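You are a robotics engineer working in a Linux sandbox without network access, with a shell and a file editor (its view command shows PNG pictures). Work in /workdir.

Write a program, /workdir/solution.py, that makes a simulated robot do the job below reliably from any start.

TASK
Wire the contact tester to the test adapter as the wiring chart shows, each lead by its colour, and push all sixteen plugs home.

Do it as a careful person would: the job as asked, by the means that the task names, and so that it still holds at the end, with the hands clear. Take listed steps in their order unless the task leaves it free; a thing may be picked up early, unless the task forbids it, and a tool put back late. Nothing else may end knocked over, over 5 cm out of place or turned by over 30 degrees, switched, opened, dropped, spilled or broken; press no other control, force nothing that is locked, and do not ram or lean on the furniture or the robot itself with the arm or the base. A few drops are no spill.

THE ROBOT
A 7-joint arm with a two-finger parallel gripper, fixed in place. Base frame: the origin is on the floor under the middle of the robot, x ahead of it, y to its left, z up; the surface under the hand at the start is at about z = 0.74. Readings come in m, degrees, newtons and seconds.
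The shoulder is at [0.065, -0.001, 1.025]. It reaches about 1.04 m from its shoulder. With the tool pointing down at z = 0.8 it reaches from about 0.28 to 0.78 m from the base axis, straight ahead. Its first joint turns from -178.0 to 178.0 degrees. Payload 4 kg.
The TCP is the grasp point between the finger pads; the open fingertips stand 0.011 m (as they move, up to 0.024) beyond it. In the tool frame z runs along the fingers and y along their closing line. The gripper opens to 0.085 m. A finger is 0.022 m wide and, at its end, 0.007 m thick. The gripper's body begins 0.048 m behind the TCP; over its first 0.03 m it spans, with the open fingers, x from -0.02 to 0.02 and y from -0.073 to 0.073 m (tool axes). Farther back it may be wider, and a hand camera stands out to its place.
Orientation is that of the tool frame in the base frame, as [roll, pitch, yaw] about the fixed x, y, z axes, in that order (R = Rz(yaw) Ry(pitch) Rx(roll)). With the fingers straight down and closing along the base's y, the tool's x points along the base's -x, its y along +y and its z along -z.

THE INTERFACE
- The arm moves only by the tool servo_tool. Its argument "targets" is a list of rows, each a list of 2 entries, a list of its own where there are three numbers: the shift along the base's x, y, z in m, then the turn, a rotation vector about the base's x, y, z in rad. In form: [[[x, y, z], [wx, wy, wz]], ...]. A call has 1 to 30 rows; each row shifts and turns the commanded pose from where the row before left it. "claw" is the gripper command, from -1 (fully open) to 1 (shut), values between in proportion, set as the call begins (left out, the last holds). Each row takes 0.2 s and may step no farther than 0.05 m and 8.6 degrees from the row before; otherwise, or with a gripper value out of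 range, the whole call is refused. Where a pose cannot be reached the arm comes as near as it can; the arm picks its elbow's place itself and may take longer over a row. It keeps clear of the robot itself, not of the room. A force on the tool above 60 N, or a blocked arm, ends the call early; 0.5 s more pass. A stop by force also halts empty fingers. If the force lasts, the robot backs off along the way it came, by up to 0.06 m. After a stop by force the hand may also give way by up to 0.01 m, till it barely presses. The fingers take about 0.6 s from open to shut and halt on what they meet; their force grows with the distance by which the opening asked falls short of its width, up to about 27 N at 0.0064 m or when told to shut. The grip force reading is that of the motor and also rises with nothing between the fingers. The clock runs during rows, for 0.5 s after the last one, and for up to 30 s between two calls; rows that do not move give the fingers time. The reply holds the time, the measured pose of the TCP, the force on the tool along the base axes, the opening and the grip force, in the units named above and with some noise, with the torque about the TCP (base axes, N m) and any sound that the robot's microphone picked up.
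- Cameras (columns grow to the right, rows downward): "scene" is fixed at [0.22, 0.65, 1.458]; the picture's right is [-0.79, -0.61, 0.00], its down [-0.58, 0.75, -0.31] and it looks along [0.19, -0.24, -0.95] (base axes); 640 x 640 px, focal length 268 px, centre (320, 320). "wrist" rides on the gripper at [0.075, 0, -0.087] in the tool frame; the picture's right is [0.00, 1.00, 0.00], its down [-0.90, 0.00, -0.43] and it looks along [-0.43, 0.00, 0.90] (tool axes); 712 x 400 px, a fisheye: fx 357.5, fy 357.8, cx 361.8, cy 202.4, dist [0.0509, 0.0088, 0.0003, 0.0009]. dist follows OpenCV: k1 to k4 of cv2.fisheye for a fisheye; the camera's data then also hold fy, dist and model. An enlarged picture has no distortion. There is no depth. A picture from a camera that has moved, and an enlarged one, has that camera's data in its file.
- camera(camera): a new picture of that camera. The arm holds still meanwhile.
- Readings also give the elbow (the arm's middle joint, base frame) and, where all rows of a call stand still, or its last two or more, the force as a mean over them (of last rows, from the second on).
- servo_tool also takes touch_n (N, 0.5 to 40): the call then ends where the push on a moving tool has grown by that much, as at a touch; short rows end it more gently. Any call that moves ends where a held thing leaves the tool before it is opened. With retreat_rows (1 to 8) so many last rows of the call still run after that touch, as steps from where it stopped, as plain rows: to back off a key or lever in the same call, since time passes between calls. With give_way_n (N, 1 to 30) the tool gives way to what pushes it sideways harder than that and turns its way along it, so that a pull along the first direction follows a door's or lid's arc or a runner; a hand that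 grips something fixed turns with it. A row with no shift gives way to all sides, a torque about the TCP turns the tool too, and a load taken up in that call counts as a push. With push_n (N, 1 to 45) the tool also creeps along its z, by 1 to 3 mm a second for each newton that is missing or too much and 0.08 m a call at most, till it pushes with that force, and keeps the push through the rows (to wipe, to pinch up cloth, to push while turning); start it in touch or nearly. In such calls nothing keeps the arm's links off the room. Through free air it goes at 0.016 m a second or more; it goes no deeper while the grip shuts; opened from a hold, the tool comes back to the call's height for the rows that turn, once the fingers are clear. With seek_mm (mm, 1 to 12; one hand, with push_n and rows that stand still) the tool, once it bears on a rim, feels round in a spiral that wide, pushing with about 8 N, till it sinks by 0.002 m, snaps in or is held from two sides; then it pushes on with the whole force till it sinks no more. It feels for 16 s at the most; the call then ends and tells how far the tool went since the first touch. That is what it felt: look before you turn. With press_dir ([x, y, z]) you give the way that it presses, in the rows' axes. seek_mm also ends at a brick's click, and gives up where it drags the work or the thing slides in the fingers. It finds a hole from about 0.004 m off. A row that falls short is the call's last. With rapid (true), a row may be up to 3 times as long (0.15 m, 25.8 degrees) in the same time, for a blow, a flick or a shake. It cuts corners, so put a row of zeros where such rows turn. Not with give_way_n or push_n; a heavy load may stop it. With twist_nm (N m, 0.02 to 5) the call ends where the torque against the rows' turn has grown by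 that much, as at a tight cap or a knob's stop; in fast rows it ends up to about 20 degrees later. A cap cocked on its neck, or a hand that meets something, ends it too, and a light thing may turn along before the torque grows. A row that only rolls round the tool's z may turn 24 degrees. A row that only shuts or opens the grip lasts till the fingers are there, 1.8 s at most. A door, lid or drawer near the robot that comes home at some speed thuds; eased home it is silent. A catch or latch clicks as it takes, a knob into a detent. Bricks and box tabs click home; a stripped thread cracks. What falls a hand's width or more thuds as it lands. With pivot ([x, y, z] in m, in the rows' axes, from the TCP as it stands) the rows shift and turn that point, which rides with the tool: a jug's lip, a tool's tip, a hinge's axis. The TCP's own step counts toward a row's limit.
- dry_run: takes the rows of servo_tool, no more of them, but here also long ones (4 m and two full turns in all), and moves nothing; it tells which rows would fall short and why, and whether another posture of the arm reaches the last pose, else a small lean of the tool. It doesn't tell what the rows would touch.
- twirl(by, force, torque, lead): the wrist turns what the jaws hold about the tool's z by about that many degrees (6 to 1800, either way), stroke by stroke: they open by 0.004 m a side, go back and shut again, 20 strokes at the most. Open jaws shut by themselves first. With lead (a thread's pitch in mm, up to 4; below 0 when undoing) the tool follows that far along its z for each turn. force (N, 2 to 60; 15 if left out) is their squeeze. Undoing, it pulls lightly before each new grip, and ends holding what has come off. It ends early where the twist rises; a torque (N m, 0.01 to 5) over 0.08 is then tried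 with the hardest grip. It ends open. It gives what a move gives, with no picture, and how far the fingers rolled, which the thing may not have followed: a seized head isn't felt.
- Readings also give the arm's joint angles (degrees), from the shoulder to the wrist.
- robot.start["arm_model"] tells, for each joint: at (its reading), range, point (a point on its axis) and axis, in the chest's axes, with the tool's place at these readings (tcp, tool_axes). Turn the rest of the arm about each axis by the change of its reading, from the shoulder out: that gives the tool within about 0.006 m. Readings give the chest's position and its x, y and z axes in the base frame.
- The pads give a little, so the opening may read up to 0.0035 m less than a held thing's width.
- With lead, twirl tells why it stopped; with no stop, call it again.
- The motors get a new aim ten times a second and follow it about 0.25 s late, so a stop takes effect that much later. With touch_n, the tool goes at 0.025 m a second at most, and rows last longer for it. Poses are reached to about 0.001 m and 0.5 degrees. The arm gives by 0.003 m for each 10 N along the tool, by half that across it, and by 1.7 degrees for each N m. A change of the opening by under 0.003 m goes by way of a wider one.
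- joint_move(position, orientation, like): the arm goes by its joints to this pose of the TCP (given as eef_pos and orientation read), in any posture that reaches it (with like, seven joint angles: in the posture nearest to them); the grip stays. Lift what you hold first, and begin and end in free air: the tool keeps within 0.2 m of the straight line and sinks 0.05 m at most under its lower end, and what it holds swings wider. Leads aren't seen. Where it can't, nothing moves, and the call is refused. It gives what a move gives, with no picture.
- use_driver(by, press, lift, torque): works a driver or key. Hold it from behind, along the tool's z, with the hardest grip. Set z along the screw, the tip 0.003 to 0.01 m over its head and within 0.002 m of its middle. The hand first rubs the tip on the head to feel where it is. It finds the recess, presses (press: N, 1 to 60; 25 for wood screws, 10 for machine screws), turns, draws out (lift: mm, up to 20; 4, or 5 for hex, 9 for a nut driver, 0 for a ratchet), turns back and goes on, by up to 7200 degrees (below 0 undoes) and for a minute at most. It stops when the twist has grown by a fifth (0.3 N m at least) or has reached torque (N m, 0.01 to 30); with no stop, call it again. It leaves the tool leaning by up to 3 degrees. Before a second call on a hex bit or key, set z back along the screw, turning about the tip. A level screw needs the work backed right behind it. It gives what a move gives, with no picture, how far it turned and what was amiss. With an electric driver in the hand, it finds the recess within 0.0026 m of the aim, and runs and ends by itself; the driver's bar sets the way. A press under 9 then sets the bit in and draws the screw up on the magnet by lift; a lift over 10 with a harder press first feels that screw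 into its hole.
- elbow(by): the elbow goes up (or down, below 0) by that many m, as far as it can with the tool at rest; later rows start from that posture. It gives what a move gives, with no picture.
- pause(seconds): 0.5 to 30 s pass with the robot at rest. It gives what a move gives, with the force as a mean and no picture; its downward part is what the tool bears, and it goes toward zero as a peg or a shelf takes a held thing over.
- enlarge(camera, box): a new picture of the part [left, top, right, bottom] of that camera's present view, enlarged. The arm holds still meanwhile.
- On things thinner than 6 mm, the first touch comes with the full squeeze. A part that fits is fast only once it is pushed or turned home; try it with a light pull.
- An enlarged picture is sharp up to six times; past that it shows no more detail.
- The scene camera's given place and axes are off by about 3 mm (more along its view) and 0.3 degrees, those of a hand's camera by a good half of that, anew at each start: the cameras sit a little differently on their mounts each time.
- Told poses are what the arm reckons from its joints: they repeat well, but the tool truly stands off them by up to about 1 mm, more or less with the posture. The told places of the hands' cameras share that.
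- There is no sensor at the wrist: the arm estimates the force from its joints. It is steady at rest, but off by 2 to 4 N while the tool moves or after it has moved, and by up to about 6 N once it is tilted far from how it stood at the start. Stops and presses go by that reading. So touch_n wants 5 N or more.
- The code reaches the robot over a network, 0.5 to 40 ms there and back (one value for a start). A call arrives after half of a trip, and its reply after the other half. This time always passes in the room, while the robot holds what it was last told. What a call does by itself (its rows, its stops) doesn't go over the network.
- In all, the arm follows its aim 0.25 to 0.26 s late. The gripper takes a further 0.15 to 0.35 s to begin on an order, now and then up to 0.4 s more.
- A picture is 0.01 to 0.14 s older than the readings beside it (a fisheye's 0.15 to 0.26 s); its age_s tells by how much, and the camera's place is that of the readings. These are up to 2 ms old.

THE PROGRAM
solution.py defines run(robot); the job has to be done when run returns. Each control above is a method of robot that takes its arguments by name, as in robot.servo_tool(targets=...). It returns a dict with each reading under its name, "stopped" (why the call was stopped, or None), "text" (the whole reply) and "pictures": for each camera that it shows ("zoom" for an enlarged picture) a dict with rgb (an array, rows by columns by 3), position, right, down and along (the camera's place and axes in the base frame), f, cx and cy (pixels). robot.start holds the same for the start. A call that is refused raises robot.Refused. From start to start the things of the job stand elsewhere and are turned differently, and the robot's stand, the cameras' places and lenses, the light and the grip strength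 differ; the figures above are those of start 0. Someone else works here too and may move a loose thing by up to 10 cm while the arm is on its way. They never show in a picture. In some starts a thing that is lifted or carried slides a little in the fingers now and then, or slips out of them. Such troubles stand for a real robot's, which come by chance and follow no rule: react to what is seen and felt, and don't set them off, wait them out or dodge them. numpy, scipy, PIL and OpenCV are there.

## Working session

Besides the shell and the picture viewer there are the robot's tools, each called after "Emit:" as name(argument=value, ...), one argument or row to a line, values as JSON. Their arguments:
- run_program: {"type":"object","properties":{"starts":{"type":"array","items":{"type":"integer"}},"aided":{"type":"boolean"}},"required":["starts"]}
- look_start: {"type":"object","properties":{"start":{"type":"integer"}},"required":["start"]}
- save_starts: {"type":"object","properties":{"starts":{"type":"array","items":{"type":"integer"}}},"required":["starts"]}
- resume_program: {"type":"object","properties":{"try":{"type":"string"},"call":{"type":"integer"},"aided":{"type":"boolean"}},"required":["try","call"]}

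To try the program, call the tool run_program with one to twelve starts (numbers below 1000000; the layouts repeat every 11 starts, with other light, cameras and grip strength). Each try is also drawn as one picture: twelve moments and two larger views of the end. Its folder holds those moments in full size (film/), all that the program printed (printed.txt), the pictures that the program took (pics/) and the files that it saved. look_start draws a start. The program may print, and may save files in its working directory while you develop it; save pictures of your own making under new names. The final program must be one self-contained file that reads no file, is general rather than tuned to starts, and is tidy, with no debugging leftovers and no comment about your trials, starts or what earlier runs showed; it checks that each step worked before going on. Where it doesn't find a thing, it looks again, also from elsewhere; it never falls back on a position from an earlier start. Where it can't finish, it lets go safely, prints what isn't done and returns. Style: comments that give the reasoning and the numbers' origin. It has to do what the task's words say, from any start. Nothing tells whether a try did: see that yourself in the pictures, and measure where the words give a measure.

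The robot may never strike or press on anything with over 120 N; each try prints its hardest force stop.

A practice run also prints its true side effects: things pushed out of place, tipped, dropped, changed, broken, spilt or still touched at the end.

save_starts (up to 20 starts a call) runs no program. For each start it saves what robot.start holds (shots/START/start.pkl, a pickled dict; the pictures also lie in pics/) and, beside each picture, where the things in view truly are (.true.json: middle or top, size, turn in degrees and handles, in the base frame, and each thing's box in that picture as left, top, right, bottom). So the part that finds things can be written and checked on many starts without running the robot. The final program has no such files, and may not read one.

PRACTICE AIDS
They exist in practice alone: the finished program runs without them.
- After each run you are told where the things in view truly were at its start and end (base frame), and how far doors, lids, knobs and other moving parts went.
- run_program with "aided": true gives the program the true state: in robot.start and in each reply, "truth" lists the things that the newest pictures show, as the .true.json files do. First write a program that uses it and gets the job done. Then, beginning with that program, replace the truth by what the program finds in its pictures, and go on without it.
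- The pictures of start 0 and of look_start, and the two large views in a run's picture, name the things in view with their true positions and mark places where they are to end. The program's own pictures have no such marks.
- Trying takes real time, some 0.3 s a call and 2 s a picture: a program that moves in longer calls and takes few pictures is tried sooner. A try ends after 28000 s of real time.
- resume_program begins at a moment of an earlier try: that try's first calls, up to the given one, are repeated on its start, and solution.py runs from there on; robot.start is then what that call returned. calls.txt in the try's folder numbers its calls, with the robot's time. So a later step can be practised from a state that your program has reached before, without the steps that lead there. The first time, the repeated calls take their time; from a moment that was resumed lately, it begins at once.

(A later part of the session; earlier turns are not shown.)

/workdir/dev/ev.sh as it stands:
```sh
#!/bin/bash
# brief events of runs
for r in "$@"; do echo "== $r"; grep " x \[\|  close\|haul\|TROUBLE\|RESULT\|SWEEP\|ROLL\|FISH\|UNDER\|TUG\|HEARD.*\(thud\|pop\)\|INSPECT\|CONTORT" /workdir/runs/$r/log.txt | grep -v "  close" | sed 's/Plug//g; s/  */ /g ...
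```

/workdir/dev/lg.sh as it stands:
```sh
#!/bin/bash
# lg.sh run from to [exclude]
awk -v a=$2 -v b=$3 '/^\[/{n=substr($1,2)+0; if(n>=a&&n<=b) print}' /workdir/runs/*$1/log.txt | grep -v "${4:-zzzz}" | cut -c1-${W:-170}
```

```bash
cd /workdir/dev; sed -i 's/SWEEP\\|/SWEEP\\|TOW\\|pinched\\|/' ev.sh; W=100 ./ev.sh 029_start{6,17,28,50,10,43,54,5} | grep -v "RESULT\|haul\|^\[1[0-9] \| x \[\]"
```

```text
== 029_start6
[59 132] purple x [([517.7 -1.1 12. ] h34 up-0 s0.89)]
[59 132] UNDER yellow
[63 139] yellow x [([451.7 153.8 6.5] h129 up0 s0.89), ([434.3 147.8 6.5] h115 up0 s0.85)]
[63 139] TOW 10 0 0 40.0 0.0 3.167 [[ 0.015 -0.107 0. ]]
[67 152] pinched [ 0.004 0.716 -0.329] 0.002 [0.224 0.368 6.67 ]
[78 179] purple x [([514.2 3.7 8. ] h35 up-12 s0.93)]
[78 179] UNDER yellow
[82 186] yellow x [([457.8 136.9 6.5] h122 up0 s0.95), ([443.5 39.2 6.5] h111 up0 s0.90)]
[128 291] purple x [([513.2 4.5 9.5] h35 up-16 s0.92)]
[174 404] yellow x [([424.3 66.5 6.5] h60 up0 s0.91)]
== 029_start17
[61 138] purple x [([476.5 10.8 11.3] h48 up-6 s0.89)]
[102 243] yellow x [([467.3 152.2 6.5] h90 up0 s0.95), ([448.9 120.4 6.5] h122 up0 s0.74)]
[150 355] HEARD pop
[176 402] yellow x [([434.9 76.4 6.5] h56 up0 s0.91)]
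== 029_start28
[26 54] purple x [([463.6 61.2 6.5] h-174 up0 s0.85), ([486.2 48.1 6.5] h179 up0 s0.82)]
[26 54] TOW 9 180 0 40.0 0.0 3.018 [[-0.013 -0.041 0. ]]
[29 64] pinched [ 0.406 0.331 -0.390] 0.001 [-1.612 0.154 3.39 ]
[39 84] purple x [([444.6 40.1 6.5] h-177 up0 s0.79), ([460.8 25.1 6.5] h177 up0 s0.77)]
[88 195] purple x [([472.1 58.7 11. ] h39 up-13 s0.91)]
[128 300] yellow x [([454.2 142.5 6.5] h116 up0 s0.95), ([428.6 126.8 6.5] h117 up0 s0.95)]
[184 425] yellow x [([429.2 65.5 6.5] h57 up0 s0.93)]
== 029_start50
[25 48] purple x [([460.5 60.5 6.5] h-174 up0 s0.91), ([487. 39.5 6.5] h179 up0 s0.91)]
[25 48] TOW 4 180 15 50.0 0.0 3.316 [[-0.037 -0.009 0. ]]
[28 61] pinched [ 0.078 1.017 -0.599] 0.002 [-2.546 -0.362 5.87 ]
[38 80] purple x [([450.9 18.4 6.5] h-167 up0 s0.88), ([453.9 59.7 6.5] h-165 up0 s0.86)]
[85 189] purple x [([504.4 -24.1 8.5] h17 up-8 s0.80)]
[85 189] UNDER yellow
[89 196] yellow x [([449.2 147.1 6.5] h114 up0 s0.94), ([422.5 138. 6.5] h108 up0 s0.94)]
[136 312] purple x [([500.4 -22.8 6.5] h27 up0 s0.76)]
[136 312] TOW 10 0 0 90.0 0.0 1.0 [[-0.030 0.062 0. ]]
[139 323] pinched [-0.781 0.142 -0.644] 0.002 [ 0.746 -1.585 1.7 ]
[148 343] purple x [([457.2 45.3 6.5] h42 up0 s0.91)]
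[188 447] yellow x [([424.7 69.6 6.5] h60 up0 s0.93)]
== 029_start10
[65 138] blue x [([-116. 59.7 6.5] h118 up0 s0.86)]
[109 254] white x [([-114.8 151.4 6.5] h28 up0 s0.79), ([-137.3 160.3 6.5] h57 up0 s0.76)]
[109 254] TOW 4 0 30 40.0 0.0 6.651 [[-0.015 -0.121 0. ]]
[112 264] pinched [ 0.883 -0.170 -0.165] 0.002 [-2.082 -4.590 3.77 ]
[122 288] white x [([-138.3 37.2 6.5] h37 up0 s0.77), ([-160.8 43.4 6.5] h68 up0 s0.75)]
[174 406] white x [([-164.1 15.5 6.5] h145 up0 s0.89)]
== 029_start43
[55 116] blue x [([-128.1 56.6 6.5] h126 up0 s0.89)]
[99 232] white x [([-118.4 147.7 6.5] h25 up0 s0.90), ([-140.3 158.7 6.5] h52 up0 s0.84)]
[99 232] TOW 14 180 -30 40.0 0.0 6.585 [[-0.011 -0.117 0. ]]
[103 248] pinched [ 1.173 0.901 -0.582] 0.002 [ 0.804 -0.54 2.74 ]
[114 275] white x [([-141.4 127.7 6.5] h39 up0 s0.94), ([-124.2 19.8 6.5] h20 up0 s0.93)]
[158 376] white x [([-140.3 31.7 6.5] h129 up0 s0.89)]
== 029_start54
[56 118] blue x [([-131.9 55.6 6.5] h128 up0 s0.85)]
[100 234] white x [([-117.8 146.1 6.5] h23 up0 s0.92), ([-139.6 158.8 6.5] h51 up0 s0.89)]
[100 234] TOW 12 180 -30 40.0 0.0 6.500 [[-0.012 -0.116 0. ]]
[105 247] pinched [-0.099 -1.154 -0.183] 0.002 [-1.846 -3.418 5.92 ]
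[116 272] white x [([-133.5 134.9 6.5] h37 up0 s0.94), ([-123.4 13.9 6.5] h18 up0 s0.92)]
[161 372] white x [([-141.8 30.4 12.9] h127 up-10 s0.94)]
== 029_start5
[26 50] purple x [([489.9 5.4 6.5] h-168 up0 s0.91), ([447.4 115. 6.5] h173 up0 s0.91)]
[74 160] purple x [([420.8 63.4 6.5] h61 up0 s0.92)]
[114 265] yellow x [([437.2 182.1 6.5] h179 up0 s0.94), ([437.7 214.7 16.1] h-175 up3 s0.85)]
[118 273] yellow x [([436.8 222.5 6.5] h-180 up0 s0.92), ([437.2 182.7 6.5] h179 up0 s0.92)]
[134 294] SWEEP [-0.011 -0.999 0. ] 0.04 0.0 35 10 -0.04 0.016 -1.316 754
[144 321] yellow x [([436.6 132.2 6.5] h-170 up0 s0.90), ([438.2 216.4 13.5] h-176 up3 s0.90)]
[144 321] TOW 9 180 15 40.0 0.0 4.401 [[ 0.033 -0.102 0. ]]
[147 333] pinched [-0.541 -0.015 -0.833] 0.002 [ 0.740 -2.614 5.65 ]
[158 358] yellow x [([470.6 20.2 6.5] h-150 up0 s0.93)]
[215 505] yellow x [([446.4 52.7 6.5] h45 up0 s0.93)]
```

```bash
cd /workdir/dev; W=130 ./lg.sh 029_start17 128 176 "survey\|sharp\|peck"; grep -h "^\[1[0-3] .*grasp" ../runs/029_start{6,17,28,50}/log.txt | cut -c1-140; grep -h "push\|  seat" ../runs/029*/log.txt | awk '{print $3,$4}' | sort | uniq -c | awk '{printf "%s:%s×%s  ", $2,$3,$1}'
```

```text
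[128 332/575]   held [-7.7 -0.2 22.9] 9.3 0.78 moved [-0.1  0.2  0.2] -0.1 0.0129 guess -0.0077 -0.0002 0.0227 9.4263
[128 332/575]   ring [-0.1  0.4 -0. ]
[138 342/601] HEARD snap
[138 343/601]   push -18.2 [-1.5 -8.6 19.7] snap False 0.0133 19.9
[141 345/606]   seat 2.25 0.8244 0.378 0.6688 [-0.3 -0.3]
[144 350/616]   press [1.3 2.4 1.8] [-1.1 -7.4 26.5]  False 0.0099
[148 354/623]   seat 2.75 0.8127 0.412 0.5043 [ 1.6 -0.1]
[149 355/625]   unplug 0.0133
[150 355/630] HEARD pop
[150 357/630]   unplugged pop [ 0.4969 -1.3428 -1.2   ] 0.0133
[154 368/657]   held [-3.2 -0.2 19.1] 13.0 0.78 moved [-1.  -0.3 -0.8] 1.1 0.0133 guess -0.0016 -0.0 0.0197 11.9
[154 368/657]   ring [-0.1  0.1 -0. ]
[160 379/683]   rake 0.025
[166 384/698] HEARD snap
[166 386/698]   push -18.7 [-0.9 -8.  17.1] snap False 0.0133 19.8
[169 388/703]   seat 0.5 0.8056 0.8056 0.7014 [-0.   0.1]
[171 395/708] RESULT yellow A home
[176 402/716] yellow x [Plug([434.9  76.4   6.5] h56 up0 s0.91)]
[176 402/719]   grasp Plug([434.9  76.4   6.5] h56 up0 s0.91) pitch 65 skew 0 lean 0 lift 0.0 ease 0.6941 cost 1.9678
[12 18/27]   grasp Plug([445.4  62.4   6.5] h-177 up0 s0.91) pitch 112 skew -28 lean 0 lift 0.002 ease 0.7792 cost 16.0915
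[12 18/27]   grasp Plug([440.2  32.7   6.5] h-172 up0 s0.91) pitch 100 skew -15 lean 0 lift 0.0 ease 0.296 cost 6.991
[13 22/28]   grasp Plug([440.4  32.4   6.5] h-172 up0 s0.92) pitch 100 skew -15 lean 0 lift 0.0 ease 0.3083 cost 6.9539
[13 22/28]   grasp Plug([445.8  62.1   6.5] h-177 up0 s0.92) pitch 112 skew -28 lean 0 lift 0.002 ease 0.7859 cost 15.3714
[12 18/27]   grasp Plug([440.1  32.    6.5] h-172 up0 s0.92) pitch 90 skew 0 lean -10 lift 0.002 ease 0.2308 cost 7.141
[12 18/27]   grasp Plug([445.2  61.8   6.5] h-178 up0 s0.92) pitch 112 skew -28 lean 0 lift 0.002 ease 0.8097 cost 15.3002
[11 16/26]   grasp Plug([445.4  60.8   6.5] h-177 up0 s0.92) pitch 112 skew -28 lean 0 lift 0.002 ease 0.7639 cost 15.4375
[11 16/26]   grasp Plug([440.7  31.3   6.5] h-172 up0 s0.91) pitch 90 skew 0 lean -10 lift 0.002 ease 0.208 cost 7.2094
push:-13.6×1  push:-18.1×1  push:-18.2×1  push:-18.3×4  push:-18.4×6  push:-18.5×7  push:-18.6×5  push:-18.7×7  push:-18.9×1  seat:-0.25×5  seat:-0.5×1  seat:0.0×22  seat:0.25×3  seat:0.5×1  seat:2.25×1  seat:2.75×1  
```

```bash
cd /workdir && ls src dev && wc -l src/*.py && cp -r src dev/src_v7 && cat dev/mk.sh && cat dev/e0.py
```

```text
dev:
aim.py
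cl.py
e0.py
e1.py
e10.py
e11.py
e12.py
e13.py
e14.py
e15.py
e2.py
e3.py
e4.py
e5.py
e6.py
e7.py
e8.py
e9.py
ed.py
ed30.py
ed31.py
ed32.py
ed33.py
ed34.py
ed35.py
ed36.py
ed37.py
ed38.py
ed39.py
ev.sh
fa.py
frames.pkl
g1.py
g10.py
g11.py
g12.py
g13.py
g14.py
g15.py
g16.py
g17.py
g18.py
g19.py
g2.py
g20.py
g21.py
g22.py
g3.py
g4.py
g5.py
g6.py
g7.py
g8.py
g9.py
hp.py
hq.py
hs.py
lg.sh
lib.py
lib0.py
m.py
mk.sh
modes.py
picks.py
rep.py
res.py
sh.py
show.sh
src_v1
src_v2
src_v3
src_v4
src_v5
src_v6
t.py
t10.py
t11.py
t12.py
t13.py
t2.py
t20.py
t21.py
t22.py
t23.py
t24.py
t25.py
t26.py
t27.py
t28.py
t3.py
t4.py
t5.py
t6.py
t7.py
t8.py
t9.py
th.py
tw.py
u.py
zz.py

src:
10_base.py
15_shapes.py
20_arm.py
25_see.py
30_bench.py
35_chart.py
40_plugs.py
50_work.py
60_job.py
90_dev.py
   148 src/10_base.py
    81 src/15_shapes.py
   254 src/20_arm.py
    96 src/25_see.py
   122 src/30_bench.py
    67 src/35_chart.py
   446 src/40_plugs.py
   712 src/50_work.py
   272 src/60_job.py
    43 src/90_dev.py
  2241 total
#!/bin/bash
cd /workdir; cat src/[1-8]*.py src/90_dev.py $1 > solution.py; python3 -m pyflakes solution.py 2>/dev/null | head; python3 -c "import ast;ast.parse(open('solution.py').read())"
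```

```bash
cd /workdir && cat src/10_base.py src/15_shapes.py src/20_arm.py
```

```text
import collections
import contextlib
import itertools

import cv2
import numpy as np
from scipy import ndimage
from scipy.optimize import least_squares, linear_sum_assignment
from scipy.spatial.transform import Rotation

# ---------------------------------------------------------------------------
# The equipment. Lengths are in m, measured by triangulation in enlarged
# pictures. Bench frame: the origin is on the mat under socket 1, x runs along
# the socket rows toward the adapter, y toward the chart, z up.
# ---------------------------------------------------------------------------
EX, EY, UP = np.eye(3)
NEARLY_UP = UP + 1e-3 * EX          # has a cross product with upright things too
PANEL_Z = 0.050                     # top of both boxes
RING_R = 0.0095                     # coloured ring round a socket
SOCKETS = {name: np.array([0.042 * (i % 4) + 0.200 * (i // 8), -0.066 * (i % 8 // 4), PANEL_Z])
           for i, name in enumerate("12345678ABCDEFGH")}
PANEL_MIDDLE = np.mean(list(SOCKETS.values()), axis=0)
# The paints, as RGB in neutral light; the tester's rings show them in this order.
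PAINTS = {"red": (200, 45, 45), "blue": (45, 85, 200), "yellow": (220, 190, 45),
          "green": (45, 150, 75), "white": (220, 222, 228), "black": (42, 42, 46),
          "orange": (230, 115, 45), "purple": (110, 55, 170)}


class Trouble(Exception):
    """A step didn't work; the caller may look again and repeat it."""


class Snag(Trouble):
    """A wire holds the hand back."""


def unit(v):
    v = np.asarray(v, float)
    return v / (np.linalg.norm(v, axis=-1, keepdims=True) + 1e-12)


def norm(v):
    return np.linalg.norm(v, axis=-1)


def dot(a, b):
    return np.sum(a * b, axis=-1)


def turn(vector):
    """Rotation matrix of a rotation vector."""
    return Rotation.from_rotvec(vector).as_matrix()


def turn_of(matrix):
    """Rotation vector of a rotation matrix."""
    return Rotation.from_matrix(matrix).as_rotvec()


def apart(pose, other):
    """The distance between two poses; a turn counts as at 10 cm from its axis."""
    return max(norm(pose[0] - other[0]), 0.1 * norm(turn_of(pose[1] @ other[1].T)))


def level(heading):
    """Level unit vector with this heading (degrees from x toward y)."""
    a = np.radians(heading)
    return np.stack([np.cos(a), np.sin(a), np.zeros_like(a)], axis=-1)


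def heading_of(v):
    return np.degrees(np.arctan2(v[..., 1], v[..., 0]))


def wrap(degrees):
    return (degrees + 180) % 360 - 180


def tool_axes(heading, dip):
    """Tool axes (as columns) for fingers that point `dip` degrees below the level
    direction `heading` and close level. Below a dip of 90 the camera is on top."""
    h, d = level(heading), np.radians(dip)[..., None]
    x, z = h * np.sin(d) + UP * np.cos(d), h * np.cos(d) - UP * np.sin(d)
    return np.stack([x, np.cross(z, x), z], axis=-1)


def grid(*axes):
    """Every combination of the given values, one flat array for each axis."""
    return [a.ravel() for a in np.meshgrid(*axes, indexing="ij")]


def sample(image, px):
    """Bilinear values of an image at pixel places (pixel centres lie at +0.5)."""
    flat = (px.reshape(-1, 2) - 0.5).astype(np.float32)
    count = len(flat)
    flat = np.pad(flat, ((0, 1024 - count % 1024), (0, 0))).reshape(-1, 1024, 2)  # remap limits a side
    out = cv2.remap(image, flat, None, cv2.INTER_LINEAR, borderMode=cv2.BORDER_CONSTANT)
    return out.reshape((-1,) + image.shape[2:])[:count].reshape(px.shape[:-1] + image.shape[2:])


def blur(image, sigma):
    return cv2.GaussianBlur(image.astype(np.float32), (0, 0), sigma)


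class View:
    """A picture without distortion, and its camera (axes: right, down, along as columns)."""

    def __init__(self, picture, place, axes):
        self.rgb, self.f = picture["rgb"], picture["f"]
        self.centre = np.array([picture["cx"], picture["cy"]])
        self.place, self.axes = place, axes
        self.tool = None        # a wrist view's tool pose (place, axes) ...
        self.opening = None     # ... and finger opening
        self.known, self.gains, self.paints = None, None, {}      # kept by paint_map

    def pixel(self, points):
        q = (points - self.place) @ self.axes
        return self.centre + self.f * q[..., :2] / np.maximum(q[..., 2:], 1e-3)

    def scale(self, point):
        """Pixels for each metre at a point."""
        return self.f / norm(point - self.place)

    def ray(self, px):
        q = (np.asarray(px, float) - self.centre) / self.f
        return unit(np.concatenate([q, np.ones_like(q[..., :1])], axis=-1) @ self.axes.T)

    def at_height(self, px, z):
        ray = self.ray(px)
        return self.place + ray * ((z - self.place[2]) / ray[..., 2])[..., None]

    def inside(self, points, border=2):
        px = self.pixel(points)
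        return np.all((px > border) & (px < np.array(self.rgb.shape[1::-1]) - border), axis=-1)

    def plan(self, xs, ys, z, image=None):
        """The picture (or a map of its size) laid on the level plane at height z."""
        x, y = np.meshgrid(xs, ys)
        points = np.stack([x, y, np.full_like(x, z)], axis=-1)
        return sample(self.rgb if image is None else image, self.pixel(points))


def told_pose(picture):
    """A camera's place and axes in the base frame, as the robot tells them."""
    axes = np.column_stack([picture[k] for k in ("right", "down", "along")])
    return np.array(picture["position"], float), Rotation.from_matrix(axes).as_matrix()


# ---------------------------------------------------------------------------
# Shapes, for keeping clear. A box is (x0, y0, z0, x1, y1, z1).
# ---------------------------------------------------------------------------
BODY_HALF, BODY_SIDE, BODY_ROUND = 0.016, 0.0065, 0.003     # a plug's 32 x 13 x 13 mm body
PIN_END, TAIL_END = 0.034, -0.026   # along its axis, from the middle of the body
PIN_LENGTH = PIN_END - BODY_HALF
MAT = (-0.42, -0.20, -1.0, 0.75, 0.31, 0.0)
TESTER = (-0.027, -0.124, 0.0, 0.153, 0.096, PANEL_Z)
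ADAPTER = (0.173, -0.124, 0.0, 0.353, 0.096, PANEL_Z)
FURNITURE = np.array([MAT, TESTER, ADAPTER,
                      (0.193, 0.030, 0.0, 0.333, 0.090, 0.070),     # the adapter's contact block
                      (-1.50, -0.25, -0.05, -0.44, 0.31, 0.10),     # the next bench and its trays
                      (-1.50, 0.29, -1.0, 1.50, 1.00, 2.0),         # wall behind, with its sill
                      (0.75, -2.00, -1.0, 1.50, 1.00, 2.0)])        # wall on the right
CHART_CORNER = np.array([-0.052, 0.115, 0.0])   # lower left
CHART_WIDTH, CHART_HEIGHT = 0.425, 0.31
CHART_UP = unit([0, 0.165, 0.26])
CORNERS = np.array(list(itertools.product((0, 3), (1, 4), (2, 5))))


def fingertip(opening):
    """How far the fingertips stand beyond the TCP: they swing on 57 mm links."""
    return 0.024 - 0.057 + np.sqrt(0.057 ** 2 - (opening / 2 - 0.006) ** 2)


def finger_boxes(opening):
    """Pad, its backing and the linkage of both fingers, in the tool frame."""
    y, z = opening / 2, fingertip(opening)
    one = np.array([(-0.011, y, z - 0.038, 0.011, y + 0.007, z),
                    (-0.0075, y + 0.007, z - 0.038, 0.0075, y + 0.017, z - 0.009),
                    (-0.014, y, z - 0.058, 0.014, y + 0.030, z - 0.038),
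                    (-0.020, y * 0.6 + 0.002, -0.06, 0.020, 0.064 + y * 0.25, z - 0.058)])
    return np.vstack([one, one[:, [0, 4, 2, 3, 1, 5]] * [1, -1, 1, 1, -1, 1]])


def hand_boxes(opening):
    return np.vstack([finger_boxes(opening),
                      [(-0.030, -0.070, -0.090, 0.030, 0.070, -0.060),      # knuckles
                       (-0.040, -0.040, -0.310, 0.040, 0.040, -0.090),      # body and wrist
                       (0.065, -0.014, -0.118, 0.097, 0.014, -0.087),       # camera
                       (-0.053, -0.016, -0.123, -0.030, 0.016, -0.084),     # block opposite it
                       (0.040, -0.046, -0.165, 0.082, 0.046, -0.140)]])     # the wrist's own module


def box_distance(points, boxes):
    """Distance from points to the nearest of some boxes; below 0 inside."""
    nearest = np.inf
    for box in np.atleast_2d(boxes).astype(np.float32):
        x, y, z = (np.maximum(box[i] - points[..., i], points[..., i] - box[i + 3]) for i in range(3))
        outside = np.sqrt(sum(np.maximum(d, 0) ** 2 for d in (x, y, z)))
        nearest = np.minimum(nearest, outside + np.minimum(np.maximum(np.maximum(x, y), z), 0))
    return nearest


def room_at(points, margin=0.01):
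    """Distance from points to the fixed things. The chart may be loose, so it gets a margin."""
    q = points - CHART_CORNER
    chart = np.maximum(q @ np.cross(EX, CHART_UP), abs(q[..., 0] - CHART_WIDTH / 2) - CHART_WIDTH / 2)
    return np.minimum(box_distance(points, FURNITURE), chart - margin)


def clearance(p, R, opening):
    """Room between the hand and the fixed things, for tool poses. The pads may come close;
    parts farther back are given a margin that grows to 2 cm."""
    points = np.vstack([np.column_stack(grid(*[
        np.linspace(box[i], box[i + 3], 2 + int((box[i + 3] - box[i]) / 0.036)) for i in range(3)]))
        for box in hand_boxes(opening)])
    margin = np.clip(-0.1 * points[:, 2], 0, 0.02)
    placed = p[..., None, :] + points @ np.swapaxes(R, -1, -2)
    return np.min(room_at(placed.astype(np.float32)) - margin, axis=-1)


def crowding(p, R, boxes, points):
    """How many of the points lie in or within 1 mm of tool-frame boxes, for each tool pose."""
    counts = np.zeros(len(p))
    for i in range(0, len(p) if len(points) else 0, 200):
        local = ((points - p[i:i + 200, None]) @ R[i:i + 200]).astype(np.float32)
        counts[i:i + 200] = np.sum(box_distance(local, boxes) < 0.001, axis=1)
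    return counts


# ---------------------------------------------------------------------------
# The arm, commanded in the bench frame
# ---------------------------------------------------------------------------
FULL_OPENING = 0.085
ROW_SHIFT, ROW_TURN = 0.045, 8.0    # just under the limits of a servo row
SNAG_N = 7      # above the force reading's own error, below the 11 N that pull a plug out


class Arm:
    def __init__(self, robot):
        self.robot = robot
        self.origin, self.frame = np.zeros(3), np.eye(3)    # the bench, in the base frame
        self.take(robot.start)
        self.heard = ""         # the sounds of the latest move
        self.popped = False     # was a plug heard to leave its socket?
        self.tugs = 0           # how often a wire has held the hand back
        # Rows count from the commanded pose, so that is kept beside the measured one.
        self.aim_base = self.pose_base
        self.lens = robot.start["pictures"]["wrist"]
        place, axes = told_pose(self.lens)
        p, R = self.pose_base
        self.told_mount = R.T @ (place - p), R.T @ axes     # wrist camera in the tool frame
        self.mount = self.told_mount
        model = robot.start["arm_model"]
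        joints = np.array(model["point"]) + robot.start["chest position"]
        self.shoulder_base = np.array([*joints[0, :2], joints[1, 2]])
        self.upper = norm(joints[3] - joints[1])
        self.fore = norm(joints[5] - joints[3])
        self.longest = self.upper + self.fore - 0.012       # the elbow stays bent by 20 degrees
        self.hand = norm(np.array(model["tcp"]) - model["point"][5])

    def take(self, reply):
        self.reply = reply
        self.pose_base = (np.array(reply["eef_pos"], float),
                          Rotation.from_euler("xyz", reply["orientation"], degrees=True).as_matrix())
        self.opening = reply["gripper_width"]
        self.joints = np.array(reply["joint angles"], float)
        self.touched = "as much as was asked" in (reply.get("stopped") or "")

    def to_bench(self, p, R):
        return (p - self.origin) @ self.frame, self.frame.T @ R

    def to_base(self, p, R):
        return self.origin + self.frame @ p, self.frame @ R

    @property
    def pose(self):
        return self.to_bench(*self.pose_base)

    @property
    def aim(self):
        return self.to_bench(*self.aim_base)

    @property
    def shoulder(self):
        return (self.shoulder_base - self.origin) @ self.frame

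    force = property(lambda self: np.array(self.reply.get("mean force", self.reply["contact_force"])) @ self.frame)  #D
    # ----- reach -----

    def posture(self, p, R):
        """For tool poses: the distance from shoulder to wrist, and the seven joint angles
        (degrees) with the elbow straight up and the wrist bent forward."""
        x, z = R[..., 0], R[..., 2]
        line = p - self.hand * z - self.shoulder
        reach, line = norm(line), unit(line)
        side = unit(np.cross(UP, line))
        lift, bend = (np.arccos(np.clip((reach ** 2 + a ** 2 - b ** 2) / (2 * reach * a), -1, 1))
                      for a, b in [(self.upper, self.fore), (self.fore, self.upper)])
        fore = line * np.cos(bend)[..., None] - np.cross(line, side) * np.sin(bend)[..., None]
        hinge = unit(np.cross(fore, z))
        return reach, np.degrees([
            np.radians(heading_of(line @ self.frame.T)), np.arccos(line[..., 2]) - lift,
            0 * reach, lift + bend,
            np.arctan2(dot(np.cross(hinge, side), fore), dot(side, hinge)),
            np.arccos(np.clip(dot(fore, z), -1, 1)),
            np.arctan2(dot(x, hinge), dot(x, np.cross(z, hinge)))])

    def ease(self, p, R):
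        """How far tool poses stay inside the arm's range: below 0 is out of it, 1 is ample.
        A nearly straight wrist counts as out, because joints 5 and 7 whirl round there."""
        reach, (*_, j5, j6, j7) = self.posture(p, R)
        ahead = (p - self.hand * R[..., 2] - self.shoulder)[..., 1]     # of the robot's own stand
        return np.minimum.reduce([(self.longest - reach) / 0.05,
                                  (reach - 0.27) / 0.05,    # the elbow's stop is at 0.245
                                  (ahead - 0.11) / 0.05, (112 - j6) / 15, (j6 - 22) / 18,
                                  (115 - abs(j5)) / 25, (160 - abs(j7)) / 25, np.ones_like(reach)])

    def drawn_in(self, p, R):
        """A tool pose, shifted toward the shoulder as far as the arm would be too short for it."""
        line = p - self.hand * R[:, 2] - self.shoulder
        return p - unit(line) * max(0, norm(line) - self.longest), R

    def within_reach(self, place, point, R):
        """The tool pose that brings a point of the tool to a place, with axes R or as nearly so as
        the arm's range and the room allow."""
        lean, roll = grid(np.arange(-20, 71, 5.0), np.arange(-180, 180, 10.0))
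        axis = np.cross(unit((place - self.shoulder) * [1, 1, 0]), UP)
        Rs = turn(np.radians(lean)[:, None] * axis) @ turn(np.radians(roll)[:, None] * UP) @ R
        ps = place - Rs @ point
        cost = abs(lean) / 20 + abs(roll) / 30 + 30 * np.maximum(0.35 - self.ease(ps, Rs), 0)
        best = np.argsort(cost)[:60]
        i = best[np.argmin(cost[best] + 20 * (clearance(ps[best], Rs[best], self.opening) < 0.005))]
        return ps[i], Rs[i]

    def lean_and_roll(self, p, R):
        """Splits an orientation into its lean from straight down (a rotation vector) and its
        heading, the latter unwrapped round the arm's own direction as joint 7 demands."""
        axis = np.cross(-UP, R[:, 2])
        lean = unit(axis) * np.arctan2(norm(axis), -R[2, 2])
        outward = 90 + wrap(heading_of(p - self.hand * R[:, 2] - self.shoulder) - 90)
        expected = outward + self.posture(p, R)[1][6]
        return lean, expected + wrap(heading_of(turn(-lean) @ R[:, 0]) - expected)

    def path(self, stations, point=(0, 0, 0), step=ROW_SHIFT, start=None):
        """Poses, a row apart, through the stations. `point` (tool frame) moves in straight
        lines, and the tool rolls the way round that spares joint 7 its stop."""
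        poses = [start or self.aim]
        for p1, R1 in stations:
            p0, R0 = poses[-1]
            (lean0, roll0), (lean1, roll1) = self.lean_and_roll(p0, R0), self.lean_and_roll(p1, R1)
            if norm(turn_of(R1 @ R0.T)) < 0.2:
                roll1 = roll0 + wrap(roll1 - roll0)
            angle = np.hypot(np.degrees(norm(lean1 - lean0)), roll1 - roll0)
            for count in itertools.count(max(1, int(max(norm(p1 - p0) / step, angle / ROW_TURN)))):
                t = np.linspace(0, 1, count + 1)[:, None]
                Rs = turn(lean0 + t * (lean1 - lean0)) @ tool_axes(
                    roll0 + t[:, 0] * (roll1 - roll0), np.full(count + 1, 90.0))
                ps = (1 - t) * (p0 + R0 @ point) + t * (p1 + R1 @ point) - Rs @ point
                turns = np.degrees(norm(turn_of(Rs[1:] @ Rs[:-1].transpose(0, 2, 1))))
                if norm(np.diff(ps, axis=0)).max() <= step * 1.05 and turns.max() <= ROW_TURN * 1.05:
                    break
            poses += list(zip(ps[1:], Rs[1:]))
        return poses[1:]

    def rows(self, poses):
        poses = [self.aim_base] + [self.to_base(*pose) for pose in poses]
        return [[(p1 - p0).tolist(), turn_of(R1 @ R0.T).tolist()]
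                for (p0, R0), (p1, R1) in zip(poses, poses[1:])]

    # ----- moving -----

    def follow(self, poses, opening=None, rest=0, **options):
        """Runs through the poses and `rest` still rows. Returns why it stopped early, or None."""
        poses = list(poses) + [poses[-1] if len(poses) else self.aim] * rest
        if opening is not None:
            options["claw"] = float(np.clip(1 - 2 * opening / FULL_OPENING, -1, 1))
        self.heard = ""
        while poses:
            part, poses = poses[:30], poses[30:]
            self.take(self.robot.servo_tool(targets=self.rows(part), **options))
            self.heard += str(self.reply.get("heard", ""))
            self.popped |= "pop" in self.heard
            self.aim_base, stopped = self.to_base(*part[-1]), self.reply["stopped"] or ""
            if stopped or apart(self.pose, self.aim) > 0.025:       # no push bends the arm so far
                if not stopped: log("SHORT", self.pose[0], self.aim[0], self.joints)  #D
                self.aim_base = self.pose_base
                if "left the tool" not in stopped or self.opening < 0.008:
                    return stopped or "it fell short"
                # The fingers haven't shut, so what left them was no plug that they held.
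                poses = part[np.argmin([apart(pose, self.pose) for pose in part]):] + poses
        return None

    def travel(self, stations, point=(0, 0, 0), step=ROW_SHIFT, rest=1, feel=False, **options):
        """Goes through free air. The arm lets its elbow sag sideways as the hand turns, so long
        ways go in stretches with the elbow raised again after each. If it is to `feel` for wires
        and one holds it back, it retraces its way till that is slack, and tries once more."""
        poses = [self.aim] + self.path(stations, point, step)
        at, caught, last = 0, None, len(poses) - 1
        if feel:
            options["touch_n"] = SNAG_N
        while at < last:
            end = last if last - at <= 14 else at + min(14, (last - at) // 2)
            before = self.force  #D
            stopped = self.follow(poses[at + 1:end + 1], rest=rest * (end == last), **options)
            if self.touched:
                here = self.pose
                self.tugs += 1
                log("TUG", here[0], self.force - before); shot(self); self.look(here[0] + 0.02 * here[1][:, 2])  #D
                end = at = min(range(at, end + 1), key=lambda i: apart(poses[i], here))
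                while at and apart(poses[at], here) < 0.03:
                    at -= 1
                self.follow(poses[at:max(end, at + 1)][::-1], rest=1)
                if caught and apart(here, caught) < 0.03:
                    raise Snag("a wire holds the hand back")
                caught = here
                continue
            if not stopped and apart(self.pose, self.aim) > 0.004:
                log("RESYNC", self.pose[0], self.aim[0], self.joints)  #D
                self.aim_base = self.pose_base      # a stop under load leaves the two out of step
                stopped = self.move(*poses[end])
            if not self.reply["stopped"] and abs(self.joints[2]) > 30 and self.pose[0][2] > 0.06:
                self.take(self.robot.elbow(by=0.3))
            if stopped or apart(self.pose, self.aim) > 0.007:
                self.aim_base = self.pose_base
                raise Trouble(f"the arm didn't get there ({stopped or 'it fell short'})")
            at = end

    def contorted(self):
        """Has the wrist flipped or the elbow sunk? Then rows no longer go where `ease` expects."""
        return self.joints[5] < 0 or abs(self.joints[2]) > 70

    def change_posture(self, p, R):
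        """Goes to a pose by the joints, ending with the elbow up and the wrist bent forward."""
        place, axes = self.to_base(p, R)
        self.take(self.robot.joint_move(
            position=place.tolist(), like=self.posture(p, R)[1].tolist(),
            orientation=Rotation.from_matrix(axes).as_euler("xyz", degrees=True).tolist()))
        self.aim_base = self.pose_base

    def unload(self):
        """Brings the commanded pose back to the measured one, so that the arm stops pressing."""
        self.follow([self.pose])

    def move(self, p, R=None, step=ROW_SHIFT, **options):
        station = np.asarray(p, float), self.aim[1] if R is None else R
        return self.follow(self.path([station], step=step), **options)

    def grip(self, opening):
        self.follow([], opening=opening, rest=1)

    # ----- looking -----

    def wrist_view(self, picture):
        """Places a wrist picture by the tool's pose and the calibrated mount. The place that
        comes with a picture wanders by 3 mm against the tool's as the hand turns."""
        p, R = self.to_bench(*picture["tool"])
        view = View(picture, p + R @ self.mount[0], R @ self.mount[1])
        view.tool, view.opening = (p, R), self.opening
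        return view

    def snap(self, target, size):
        """An enlarged wrist picture, `size` fisheye pixels wide, round a point."""
        p, R = self.pose
        q = ((target - p) @ R - self.mount[0]) @ self.mount[1]
        angle = np.arctan2(norm(q[:2]), q[2])
        px = unit(q[:2]) * self.lens["f"] * angle * (1 + self.lens["dist"][0] * angle ** 2)
        px += self.lens["cx"], self.lens["cy"]
        limit = np.array(self.lens["rgb"].shape[1::-1]) - size
        left, top = np.clip(px - size / 2, 0, limit).astype(int).tolist()
        reply = self.robot.enlarge(camera="wrist", box=[left, top, left + size, top + size])
        return dict(reply["pictures"]["zoom"], tool=self.pose_base)

    def look(self, target, size=400):
        return self.wrist_view(self.snap(target, size))

    def viewpoint(self, target, distance, R, above=0.0):
        """The tool pose with axes R whose camera sees `target` from that distance, `above`
        degrees over the middle of its picture (the fingers fill the lower part)."""
        a = np.radians(above)
        sight = self.mount[1] @ [0, -np.sin(a), np.cos(a)]
        return target - R @ (self.mount[0] + distance * sight), R
```

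```bash
cd /workdir && cat src/25_see.py src/30_bench.py src/35_chart.py
```

```text
# ---------------------------------------------------------------------------
# Fitting by edges and by colours
# ---------------------------------------------------------------------------
def climb(score, x, steps, halvings):
    """Pattern search for a maximum. `score` takes an array with a parameter set in each row."""
    moves = np.array(list(itertools.product((0, -1, 1), repeat=len(x))))
    moves = moves[np.count_nonzero(moves, axis=1) <= 3] * np.asarray(steps)
    for _ in range(halvings + 1):
        for _ in range(12):
            values = score(x + moves)
            x = x + moves[values.argmax()]
            if values.argmax() == 0:
                break
        moves = moves / 2
    return x, values.max()


def edge_map(view, sigma):
    """Colour gradients, scaled so that a step by a tenth of the brightness gives about 1."""
    gy, gx = np.gradient(blur(np.log(view.rgb + 25.0), sigma), axis=(0, 1))
    gain = np.float32(25 * np.hypot(sigma, 1))
    return gx * gain, gy * gain


def edge_support(view, edges, points, normals):
    """0 to 1 for each point: is there an edge across this (unit) normal in the picture?"""
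    px = view.pixel(points)
    n = unit(view.pixel(points + 0.0005 * normals) - px).astype(np.float32)
    gx, gy = sample(edges[0], px), sample(edges[1], px)
    across = norm(gx * n[..., :1] + gy * n[..., 1:])
    along = norm(gy * n[..., :1] - gx * n[..., 1:])
    strength = np.maximum(across - along, 0)
    return strength / (strength + 2)


def ramp(x, zero, one):
    return np.clip((x - zero) / (one - zero), 0, 1)


def in_sight(view):
    """1 where a wrist picture shows the room, 0 where the fingers are in the way."""
    mask = np.ones(view.rgb.shape[:2], np.float32)
    p, R = view.tool
    for box in finger_boxes(view.opening):
        px = view.pixel(p + box[CORNERS] @ R.T)
        cv2.fillConvexPoly(mask, cv2.convexHull(px.astype(np.int32)), 0)
    return cv2.erode(mask, np.ones((7, 7)))


def colour_gains(view):
    """The gains that put a picture in neutral light, judged by the bench's large surfaces."""
    surfaces = [((-0.40, -0.06), (-0.18, 0.28), 0, (107, 150, 154)),
                ((0.39, 0.72), (-0.18, 0.28), 0, (107, 150, 154)),
                ((-0.06, 0.39), (-0.19, -0.15), 0, (107, 150, 154)),
                ((-0.02, 0.145), (-0.11, 0.03), PANEL_Z, (218, 213, 199)),
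                ((0.18, 0.345), (-0.11, 0.02), PANEL_Z, (160, 163, 177))]
    gains, weights = [np.zeros(3)], [1e-9]
    for xs, ys, z, colour in surfaces:
        points = np.column_stack(grid(np.arange(*xs, 0.004), np.arange(*ys, 0.004), [z]))
        px = view.pixel(points)
        px = px[sample(view.known, px) > 0.99]
        if len(px) > 10:
            gains.append(np.log(colour / (np.median(sample(view.rgb, px), axis=0) + 0.5)))
            weights.append(float(len(px)) ** 2)
    return np.exp(np.average(gains, 0, weights)).astype(np.float32)


def paint_map(view, colour):
    """0 to 1 for each pixel: is it of this lead's colour? The plugs' sheen adds white, which
    leaves the hue as it is, so hue decides; white and black are the greyless extremes."""
    if not view.paints:
        view.known = in_sight(view)
        view.gains = colour_gains(view)
    if colour not in view.paints:
        neutral = blur(view.rgb, 0.8) * view.gains
        if colour == "white":       # the gains would tint what is overexposed
            neutral = np.minimum(neutral, 250 * view.gains.min())
        hue, saturation, value = cv2.split(cv2.cvtColor(neutral, cv2.COLOR_RGB2HSV))
        if colour == "white":       # the tester is cream: 9 % less blue than red
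            red, _, blue = cv2.split(blur(neutral, 1) + 1)
            fit = ramp(value, 120, 145) * ramp(saturation, 0.2, 0.13) * ramp(blue / red, 0.935, 0.965)
        elif colour == "black":     # grey on top; its flanks mirror the mat, but darker than shadows
            across = int(0.022 * view.f / view.place[2])
            shade = value / (cv2.morphologyEx(value, cv2.MORPH_CLOSE, np.ones((across, across))) + 1)
            fit = np.maximum(ramp(value, 120, 100) * ramp(saturation, 0.17, 0.1),
                             ramp(value, 110, 90) * ramp(saturation, 0.5, 0.4) * ramp(shade, 0.58, 0.48))
        else:
            low, high, pale = {"red": (-22, 10, 0.35), "orange": (12, 35, 0.45),
                               "yellow": (38, 68, 0.45), "green": (105, 162, 0.28),
                               "blue": (208, 242, 0.33), "purple": (250, 300, 0.28)}[colour]
            off = abs(wrap(hue - (low + high) / 2)) - (high - low) / 2
            fit = ramp(off, 2, -2) * ramp(saturation, pale - 0.06, pale + 0.06) * ramp(value, 35, 55)
        view.paints[colour] = (fit * view.known).astype(np.float32)
    return view.paints[colour]


# ---------------------------------------------------------------------------
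# Finding the bench and calibrating the wrist camera on its sockets
# ---------------------------------------------------------------------------
MAT_HEIGHT = 0.74       # "about", says the job; the calibration refines it


def find_panel(picture):
    """The bench's origin and frame, to about 1 cm, from the pattern of the sixteen rings in
    a scene picture."""
    cell, half = 0.003, 66      # a ring is 6 cells wide; the pattern fits in 132 cells

    def spots(rgb):
        light = np.log(rgb.astype(np.float32) + 15)
        return np.clip(blur(light, 1) - blur(light, 3.5), -0.25, 0.25)

    xs, ys = np.arange(-0.4, 1.1, cell), np.arange(-1.0, 1.0, cell)     # the arm's reach
    seen = spots(View(picture, *told_pose(picture)).plan(xs, ys, MAT_HEIGHT + PANEL_Z))

    def match(heading):
        frame = turn(np.radians(heading) * UP)
        pattern = np.full((2 * half, 2 * half, 3), (190, 190, 180), np.uint8)
        for socket, paint in zip(SOCKETS.values(), list(PAINTS.values()) + [(80, 80, 78)] * 8):
            at = ((frame @ (socket - PANEL_MIDDLE))[:2] / cell + half) * 16
            cv2.circle(pattern, at.astype(int).tolist(), int(RING_R / cell * 16), paint, -1,
                       cv2.LINE_AA, 4)
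        _, score, _, (i, j) = cv2.minMaxLoc(cv2.matchTemplate(seen, spots(pattern), cv2.TM_CCORR))
        middle = np.array([xs[i + half], ys[j + half], MAT_HEIGHT + PANEL_Z])
        return score, heading, middle - frame @ PANEL_MIDDLE, frame

    rough = max(match(heading) for heading in range(-180, 180, 3))[1]
    return max(match(rough + d) for d in np.arange(-2, 2.1, 0.5))[2:]


def find_ring(view, near, search):
    """The pixel of the socket whose ring lies within `search` of a point, or None."""
    cell = 0.00025
    offsets = np.arange(-round((search + 0.012) / cell), round((search + 0.012) / cell) + 1) * cell
    if not view.inside(near + level(np.arange(0, 360, 45.0)) * (search + 0.012)).all():
        return None
    patch = blur(np.log(view.plan(near[0] + offsets, near[1] + offsets, near[2]) + 20.0), 1)
    gy, gx = np.gradient(patch, axis=(0, 1))
    # Edge directions as doubled angles, so that light-to-dark and dark-to-light count alike.
    edges = np.sum((gx + 1j * gy) ** 2, axis=2)
    edges /= abs(edges) + 0.03 ** 2
    around = np.add.outer(1j * np.arange(-47, 48), np.arange(-47, 48)) * cell
    weight = np.exp(-((abs(around) - RING_R) / 0.0005) ** 2)
    circle = weight / weight.sum() * np.exp(2j * np.angle(around))
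    fit = cv2.matchTemplate(*[np.dstack([a.real, a.imag]).astype(np.float32)
                              for a in (edges, circle)], cv2.TM_CCORR)
    if fit.max() < 0.55:        # under about three quarters of the rim are in sight
        return None
    j, i = ndimage.center_of_mass(np.maximum(fit - 0.8 * fit.max(), 0))
    return view.pixel(near + [offsets[47] + i * cell, offsets[47] + j * cell, 0])


def camera_by_fingers(pictures, mount):
    """The camera's place in the tool frame, from the grey flanks of the wide open finger pads.
    They lie at x = 11 mm, from 1.6 to 6.5 mm behind the gripping faces, and are 37.5 mm long."""
    tip, face = fingertip(FULL_OPENING), 0.04265
    marks = [((0.011, side * (face + y), tip - z), EY) for side in (-1, 1)
             for y in (0.0016, 0.0065) for z in np.linspace(0.008, 0.035, 6)]
    marks += [((0.011, side * (face + y), tip - z), UP) for side in (-1, 1)
              for y in np.linspace(0.0022, 0.006, 4) for z in (0.0047, 0.0375)]
    points, normals = np.array(marks).transpose(1, 0, 2)
    views = [View(picture, *mount) for picture in pictures]

    def scorer(sigma):
        maps = [edge_map(view, sigma) for view in views]
        # An edge's normal in the picture is square to the edge and to the line of sight.
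        across = unit(np.cross(np.cross(normals, EX), points - mount[0]))
        return lambda x: np.mean([edge_support(view, edges, points - x[:, None], across).mean(axis=1)
                                  for view, edges in zip(views, maps)], axis=0)

    tries = np.column_stack(grid(*[np.arange(-0.006, 0.0061, 0.0005)] * 3))
    shift, value = climb(scorer(1.0), tries[scorer(2.0)(tries).argmax()], [0.0003] * 3, 3)
    log("fingers", mount[0], mount[0] + shift, value)  #D
    return mount[0] + shift


def adjust(arm, sightings):
    """Fits the bench's pose and the camera's aim to sightings (picture, socket, pixel). Each
    picture may be off a little by itself, as the arm is. Returns the median error in pixels."""
    origin, frame = arm.origin, arm.frame
    pictures = {id(picture): picture for picture, _, _ in sightings}

    def errors(x):
        arm.origin, arm.frame = origin + x[:3], turn(x[3] * UP) @ frame
        arm.mount = arm.mount[0], turn(x[4:7]) @ arm.told_mount[1]
        views = {key: arm.wrist_view(picture) for key, picture in pictures.items()}
        offsets = dict(zip(pictures, x[7:].reshape(-1, 3)))
        misses = [views[id(picture)].pixel(socket + offsets[id(picture)]) - px
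                  for picture, socket, px in sightings]
        # Weighed against a pixel: 0.2 degrees of the told aim, 0.7 mm of the told place.
        return np.concatenate([*misses, x[4:7] / 0.0035, x[7:] / 0.0007])

    best = least_squares(errors, np.zeros(7 + 3 * len(pictures)), x_scale=0.001, loss="soft_l1").x
    log("   offs", (best[4:] * 1000).round(1))  #D
    return np.median(norm(errors(best)[:2 * len(sightings)].reshape(-1, 2)))


def calibrate(arm, scene):
    """Sets the arm's bench frame and camera mount from views of the sockets."""
    arm.origin, arm.frame = find_panel(scene)
    sightings, pictures = [], []
    for heading, dip in [(140, 75), (90, 72), (40, 75)]:
        arm.travel([arm.viewpoint(PANEL_MIDDLE, 0.32, tool_axes(heading, dip), above=6)],
                   opening=FULL_OPENING, rest=2)
        pictures.append(arm.snap(PANEL_MIDDLE, 400))
        view = arm.wrist_view(pictures[-1])
        search = 0.005 if sightings else 0.018
        found = [(pictures[-1], socket, find_ring(view, socket, search)) for socket in SOCKETS.values()]
        sightings += [sighting for sighting in found if sighting[2] is not None]
        if len(sightings) < 8:
            raise Trouble("the sockets aren't where the scene camera suggested")
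        adjust(arm, sightings)
    arm.mount = camera_by_fingers(pictures, arm.mount), arm.mount[1]
    error = adjust(arm, sightings)
    log("calib", len(sightings), error, arm.origin, heading_of(arm.frame[:, 0]), arm.shoulder)  #D
    if len(sightings) < 24 or error > 1.5:
        raise Trouble("the wrist camera's views of the sockets don't agree")


# ---------------------------------------------------------------------------
# Reading the chart: two columns of four lines, each with digit, colour bar and letter
# ---------------------------------------------------------------------------
DIGIT_SHAPES = """
..#######  .+#####..  .+#####..  ..+#####.  +#######+  .+#####+.  #########  .+#####+.
#########  ####+####  ####.###+  ..######.  +###++++.  ####.###+  +++++####  ####+####
...+#####  ###+.+###  ###..+###  ..######.  +###++...  ###..+##+  .....###+  ###..+###
...+#####  .++..####  ....####.  .##+.###.  +#######+  ###+.++..  ....###+.  +#######+
....#####  ....###+.  ....####.  .##..###.  +##+.+###  #########  ...####..  +#######+
....#####  ..+####..  +++..+###  ###..###.  +++..+###  ###+.+###  ..####...  ###..+###
....#####  .####....  ###..+###  #########  ###+.+###  ###..+###  .+###....  ###..+###
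....#####  .####++++  ####+####  #########  ####+###+  ####+###+  .####....  ####+####
....#####  +########  .+#####..  .....###.  .+#####+.  .+#####+.  .###+....  .+#####+."""
LETTER_SHAPES = """
.+#####..  ########.  .+#####+.  ########.  #########  #########  .+#####+.  ###...###
.######+.  ###+.####  ####+####  ####+####  #####++++  #####++++  ####+####  ###+.+###
.###.###.  ###+.+###  ###+.+###  ###+.+###  ####+....  ####+....  ###+.+###  ###+.+###
.###.###.  ########.  ###+..+++  ###+..###  #####+++.  ########+  ###+.....  #########
+##+.###.  ########.  ###+.....  ###+..###  #########  #########  ###+.####  #########
+##+.###.  ###+.+###  ###+..###  ###+.+###  ####+....  ####+....  ###+.+###  ###+.+###
########+  ###+.+###  ###+.+###  ###+.+###  ####.....  ####+....  ###..+###  ###+.+###
###+.+###  ####+####  ####+####  ####+###+  ####+++++  ####+....  ####+####  ###+.+###
###...###  #######+.  .+#####+.  ########.  #########  ####+....  .+####+##  ###+..###"""


def best_order(misfits, limit):
    """Gives each row its own column, as every socket and every lead appears once on the chart."""
    rows, columns = linear_sum_assignment(misfits)
    log("chart", misfits[rows, columns].round(3), np.sort(misfits, axis=1)[:, 1].round(3))  #D
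    if misfits[rows, columns].max() > limit:
        raise Trouble("the chart can't be read")
    return columns


def read_glyphs(ink, boxes, shapes):
    shapes = np.array([[[".+#".index(c) / 2 for c in word] for word in line.split()]
                       for line in shapes.strip().splitlines()]).transpose(1, 0, 2)
    glyphs = np.array([cv2.resize(ink[y:y + h, x:x + w], (9, 9), interpolation=cv2.INTER_AREA)
                       for x, y, w, h in boxes])
    return best_order(np.mean((glyphs[:, None] - shapes) ** 2, axis=(2, 3)), 0.1)


def read_chart(view):
    """The two sockets of each lead, by its colour."""
    across, up = np.meshgrid(np.arange(-0.02, CHART_WIDTH + 0.02, 0.0005),
                             np.arange(CHART_HEIGHT, 0.03, -0.0005))
    points = CHART_CORNER + across[..., None] * EX + up[..., None] * CHART_UP
    sheet = blur(sample(view.rgb, view.pixel(points)), 1)
    sheet /= cv2.morphologyEx(sheet, cv2.MORPH_CLOSE, np.ones((45, 45))) + 1    # the paper becomes 1
    ink = ((sheet.max(axis=2) < 0.55) & view.inside(points, 5)).astype(np.float32)
    # The sockets' names are the only print that is about 20 mm wide and 38 mm tall, and they
    # stand in columns of four.
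    boxes = [tuple(box[:4]) for box in cv2.connectedComponentsWithStats(ink.astype(np.uint8))[2]
             if 20 < box[2] < 54 and 64 < box[3] < 90]
    middles = np.array([x + w / 2 for x, _, w, _ in boxes])
    boxes = sorted(box for box, x in zip(boxes, middles) if np.sum(abs(middles - x) < 25) == 4)
    if len(boxes) != 16:
        raise Trouble("the chart isn't wholly in sight")
    columns = [sorted(boxes[i:i + 4], key=lambda box: box[1]) for i in range(0, 16, 4)]
    digits, letters = columns[0] + columns[2], columns[1] + columns[3]
    bars = np.array([sheet[y + h * 3 // 4, x + w + 40:end - 40].mean(axis=0)
                     for (x, y, w, h), (end, *_) in zip(digits, letters)])
    colours = best_order(norm(bars[:, None] - np.array(list(PAINTS.values())) / 220), 0.35)
    return {list(PAINTS)[c]: ("12345678"[d], "ABCDEFGH"[a]) for c, d, a in zip(
        colours, read_glyphs(ink, digits, DIGIT_SHAPES), read_glyphs(ink, letters, LETTER_SHAPES))}
```

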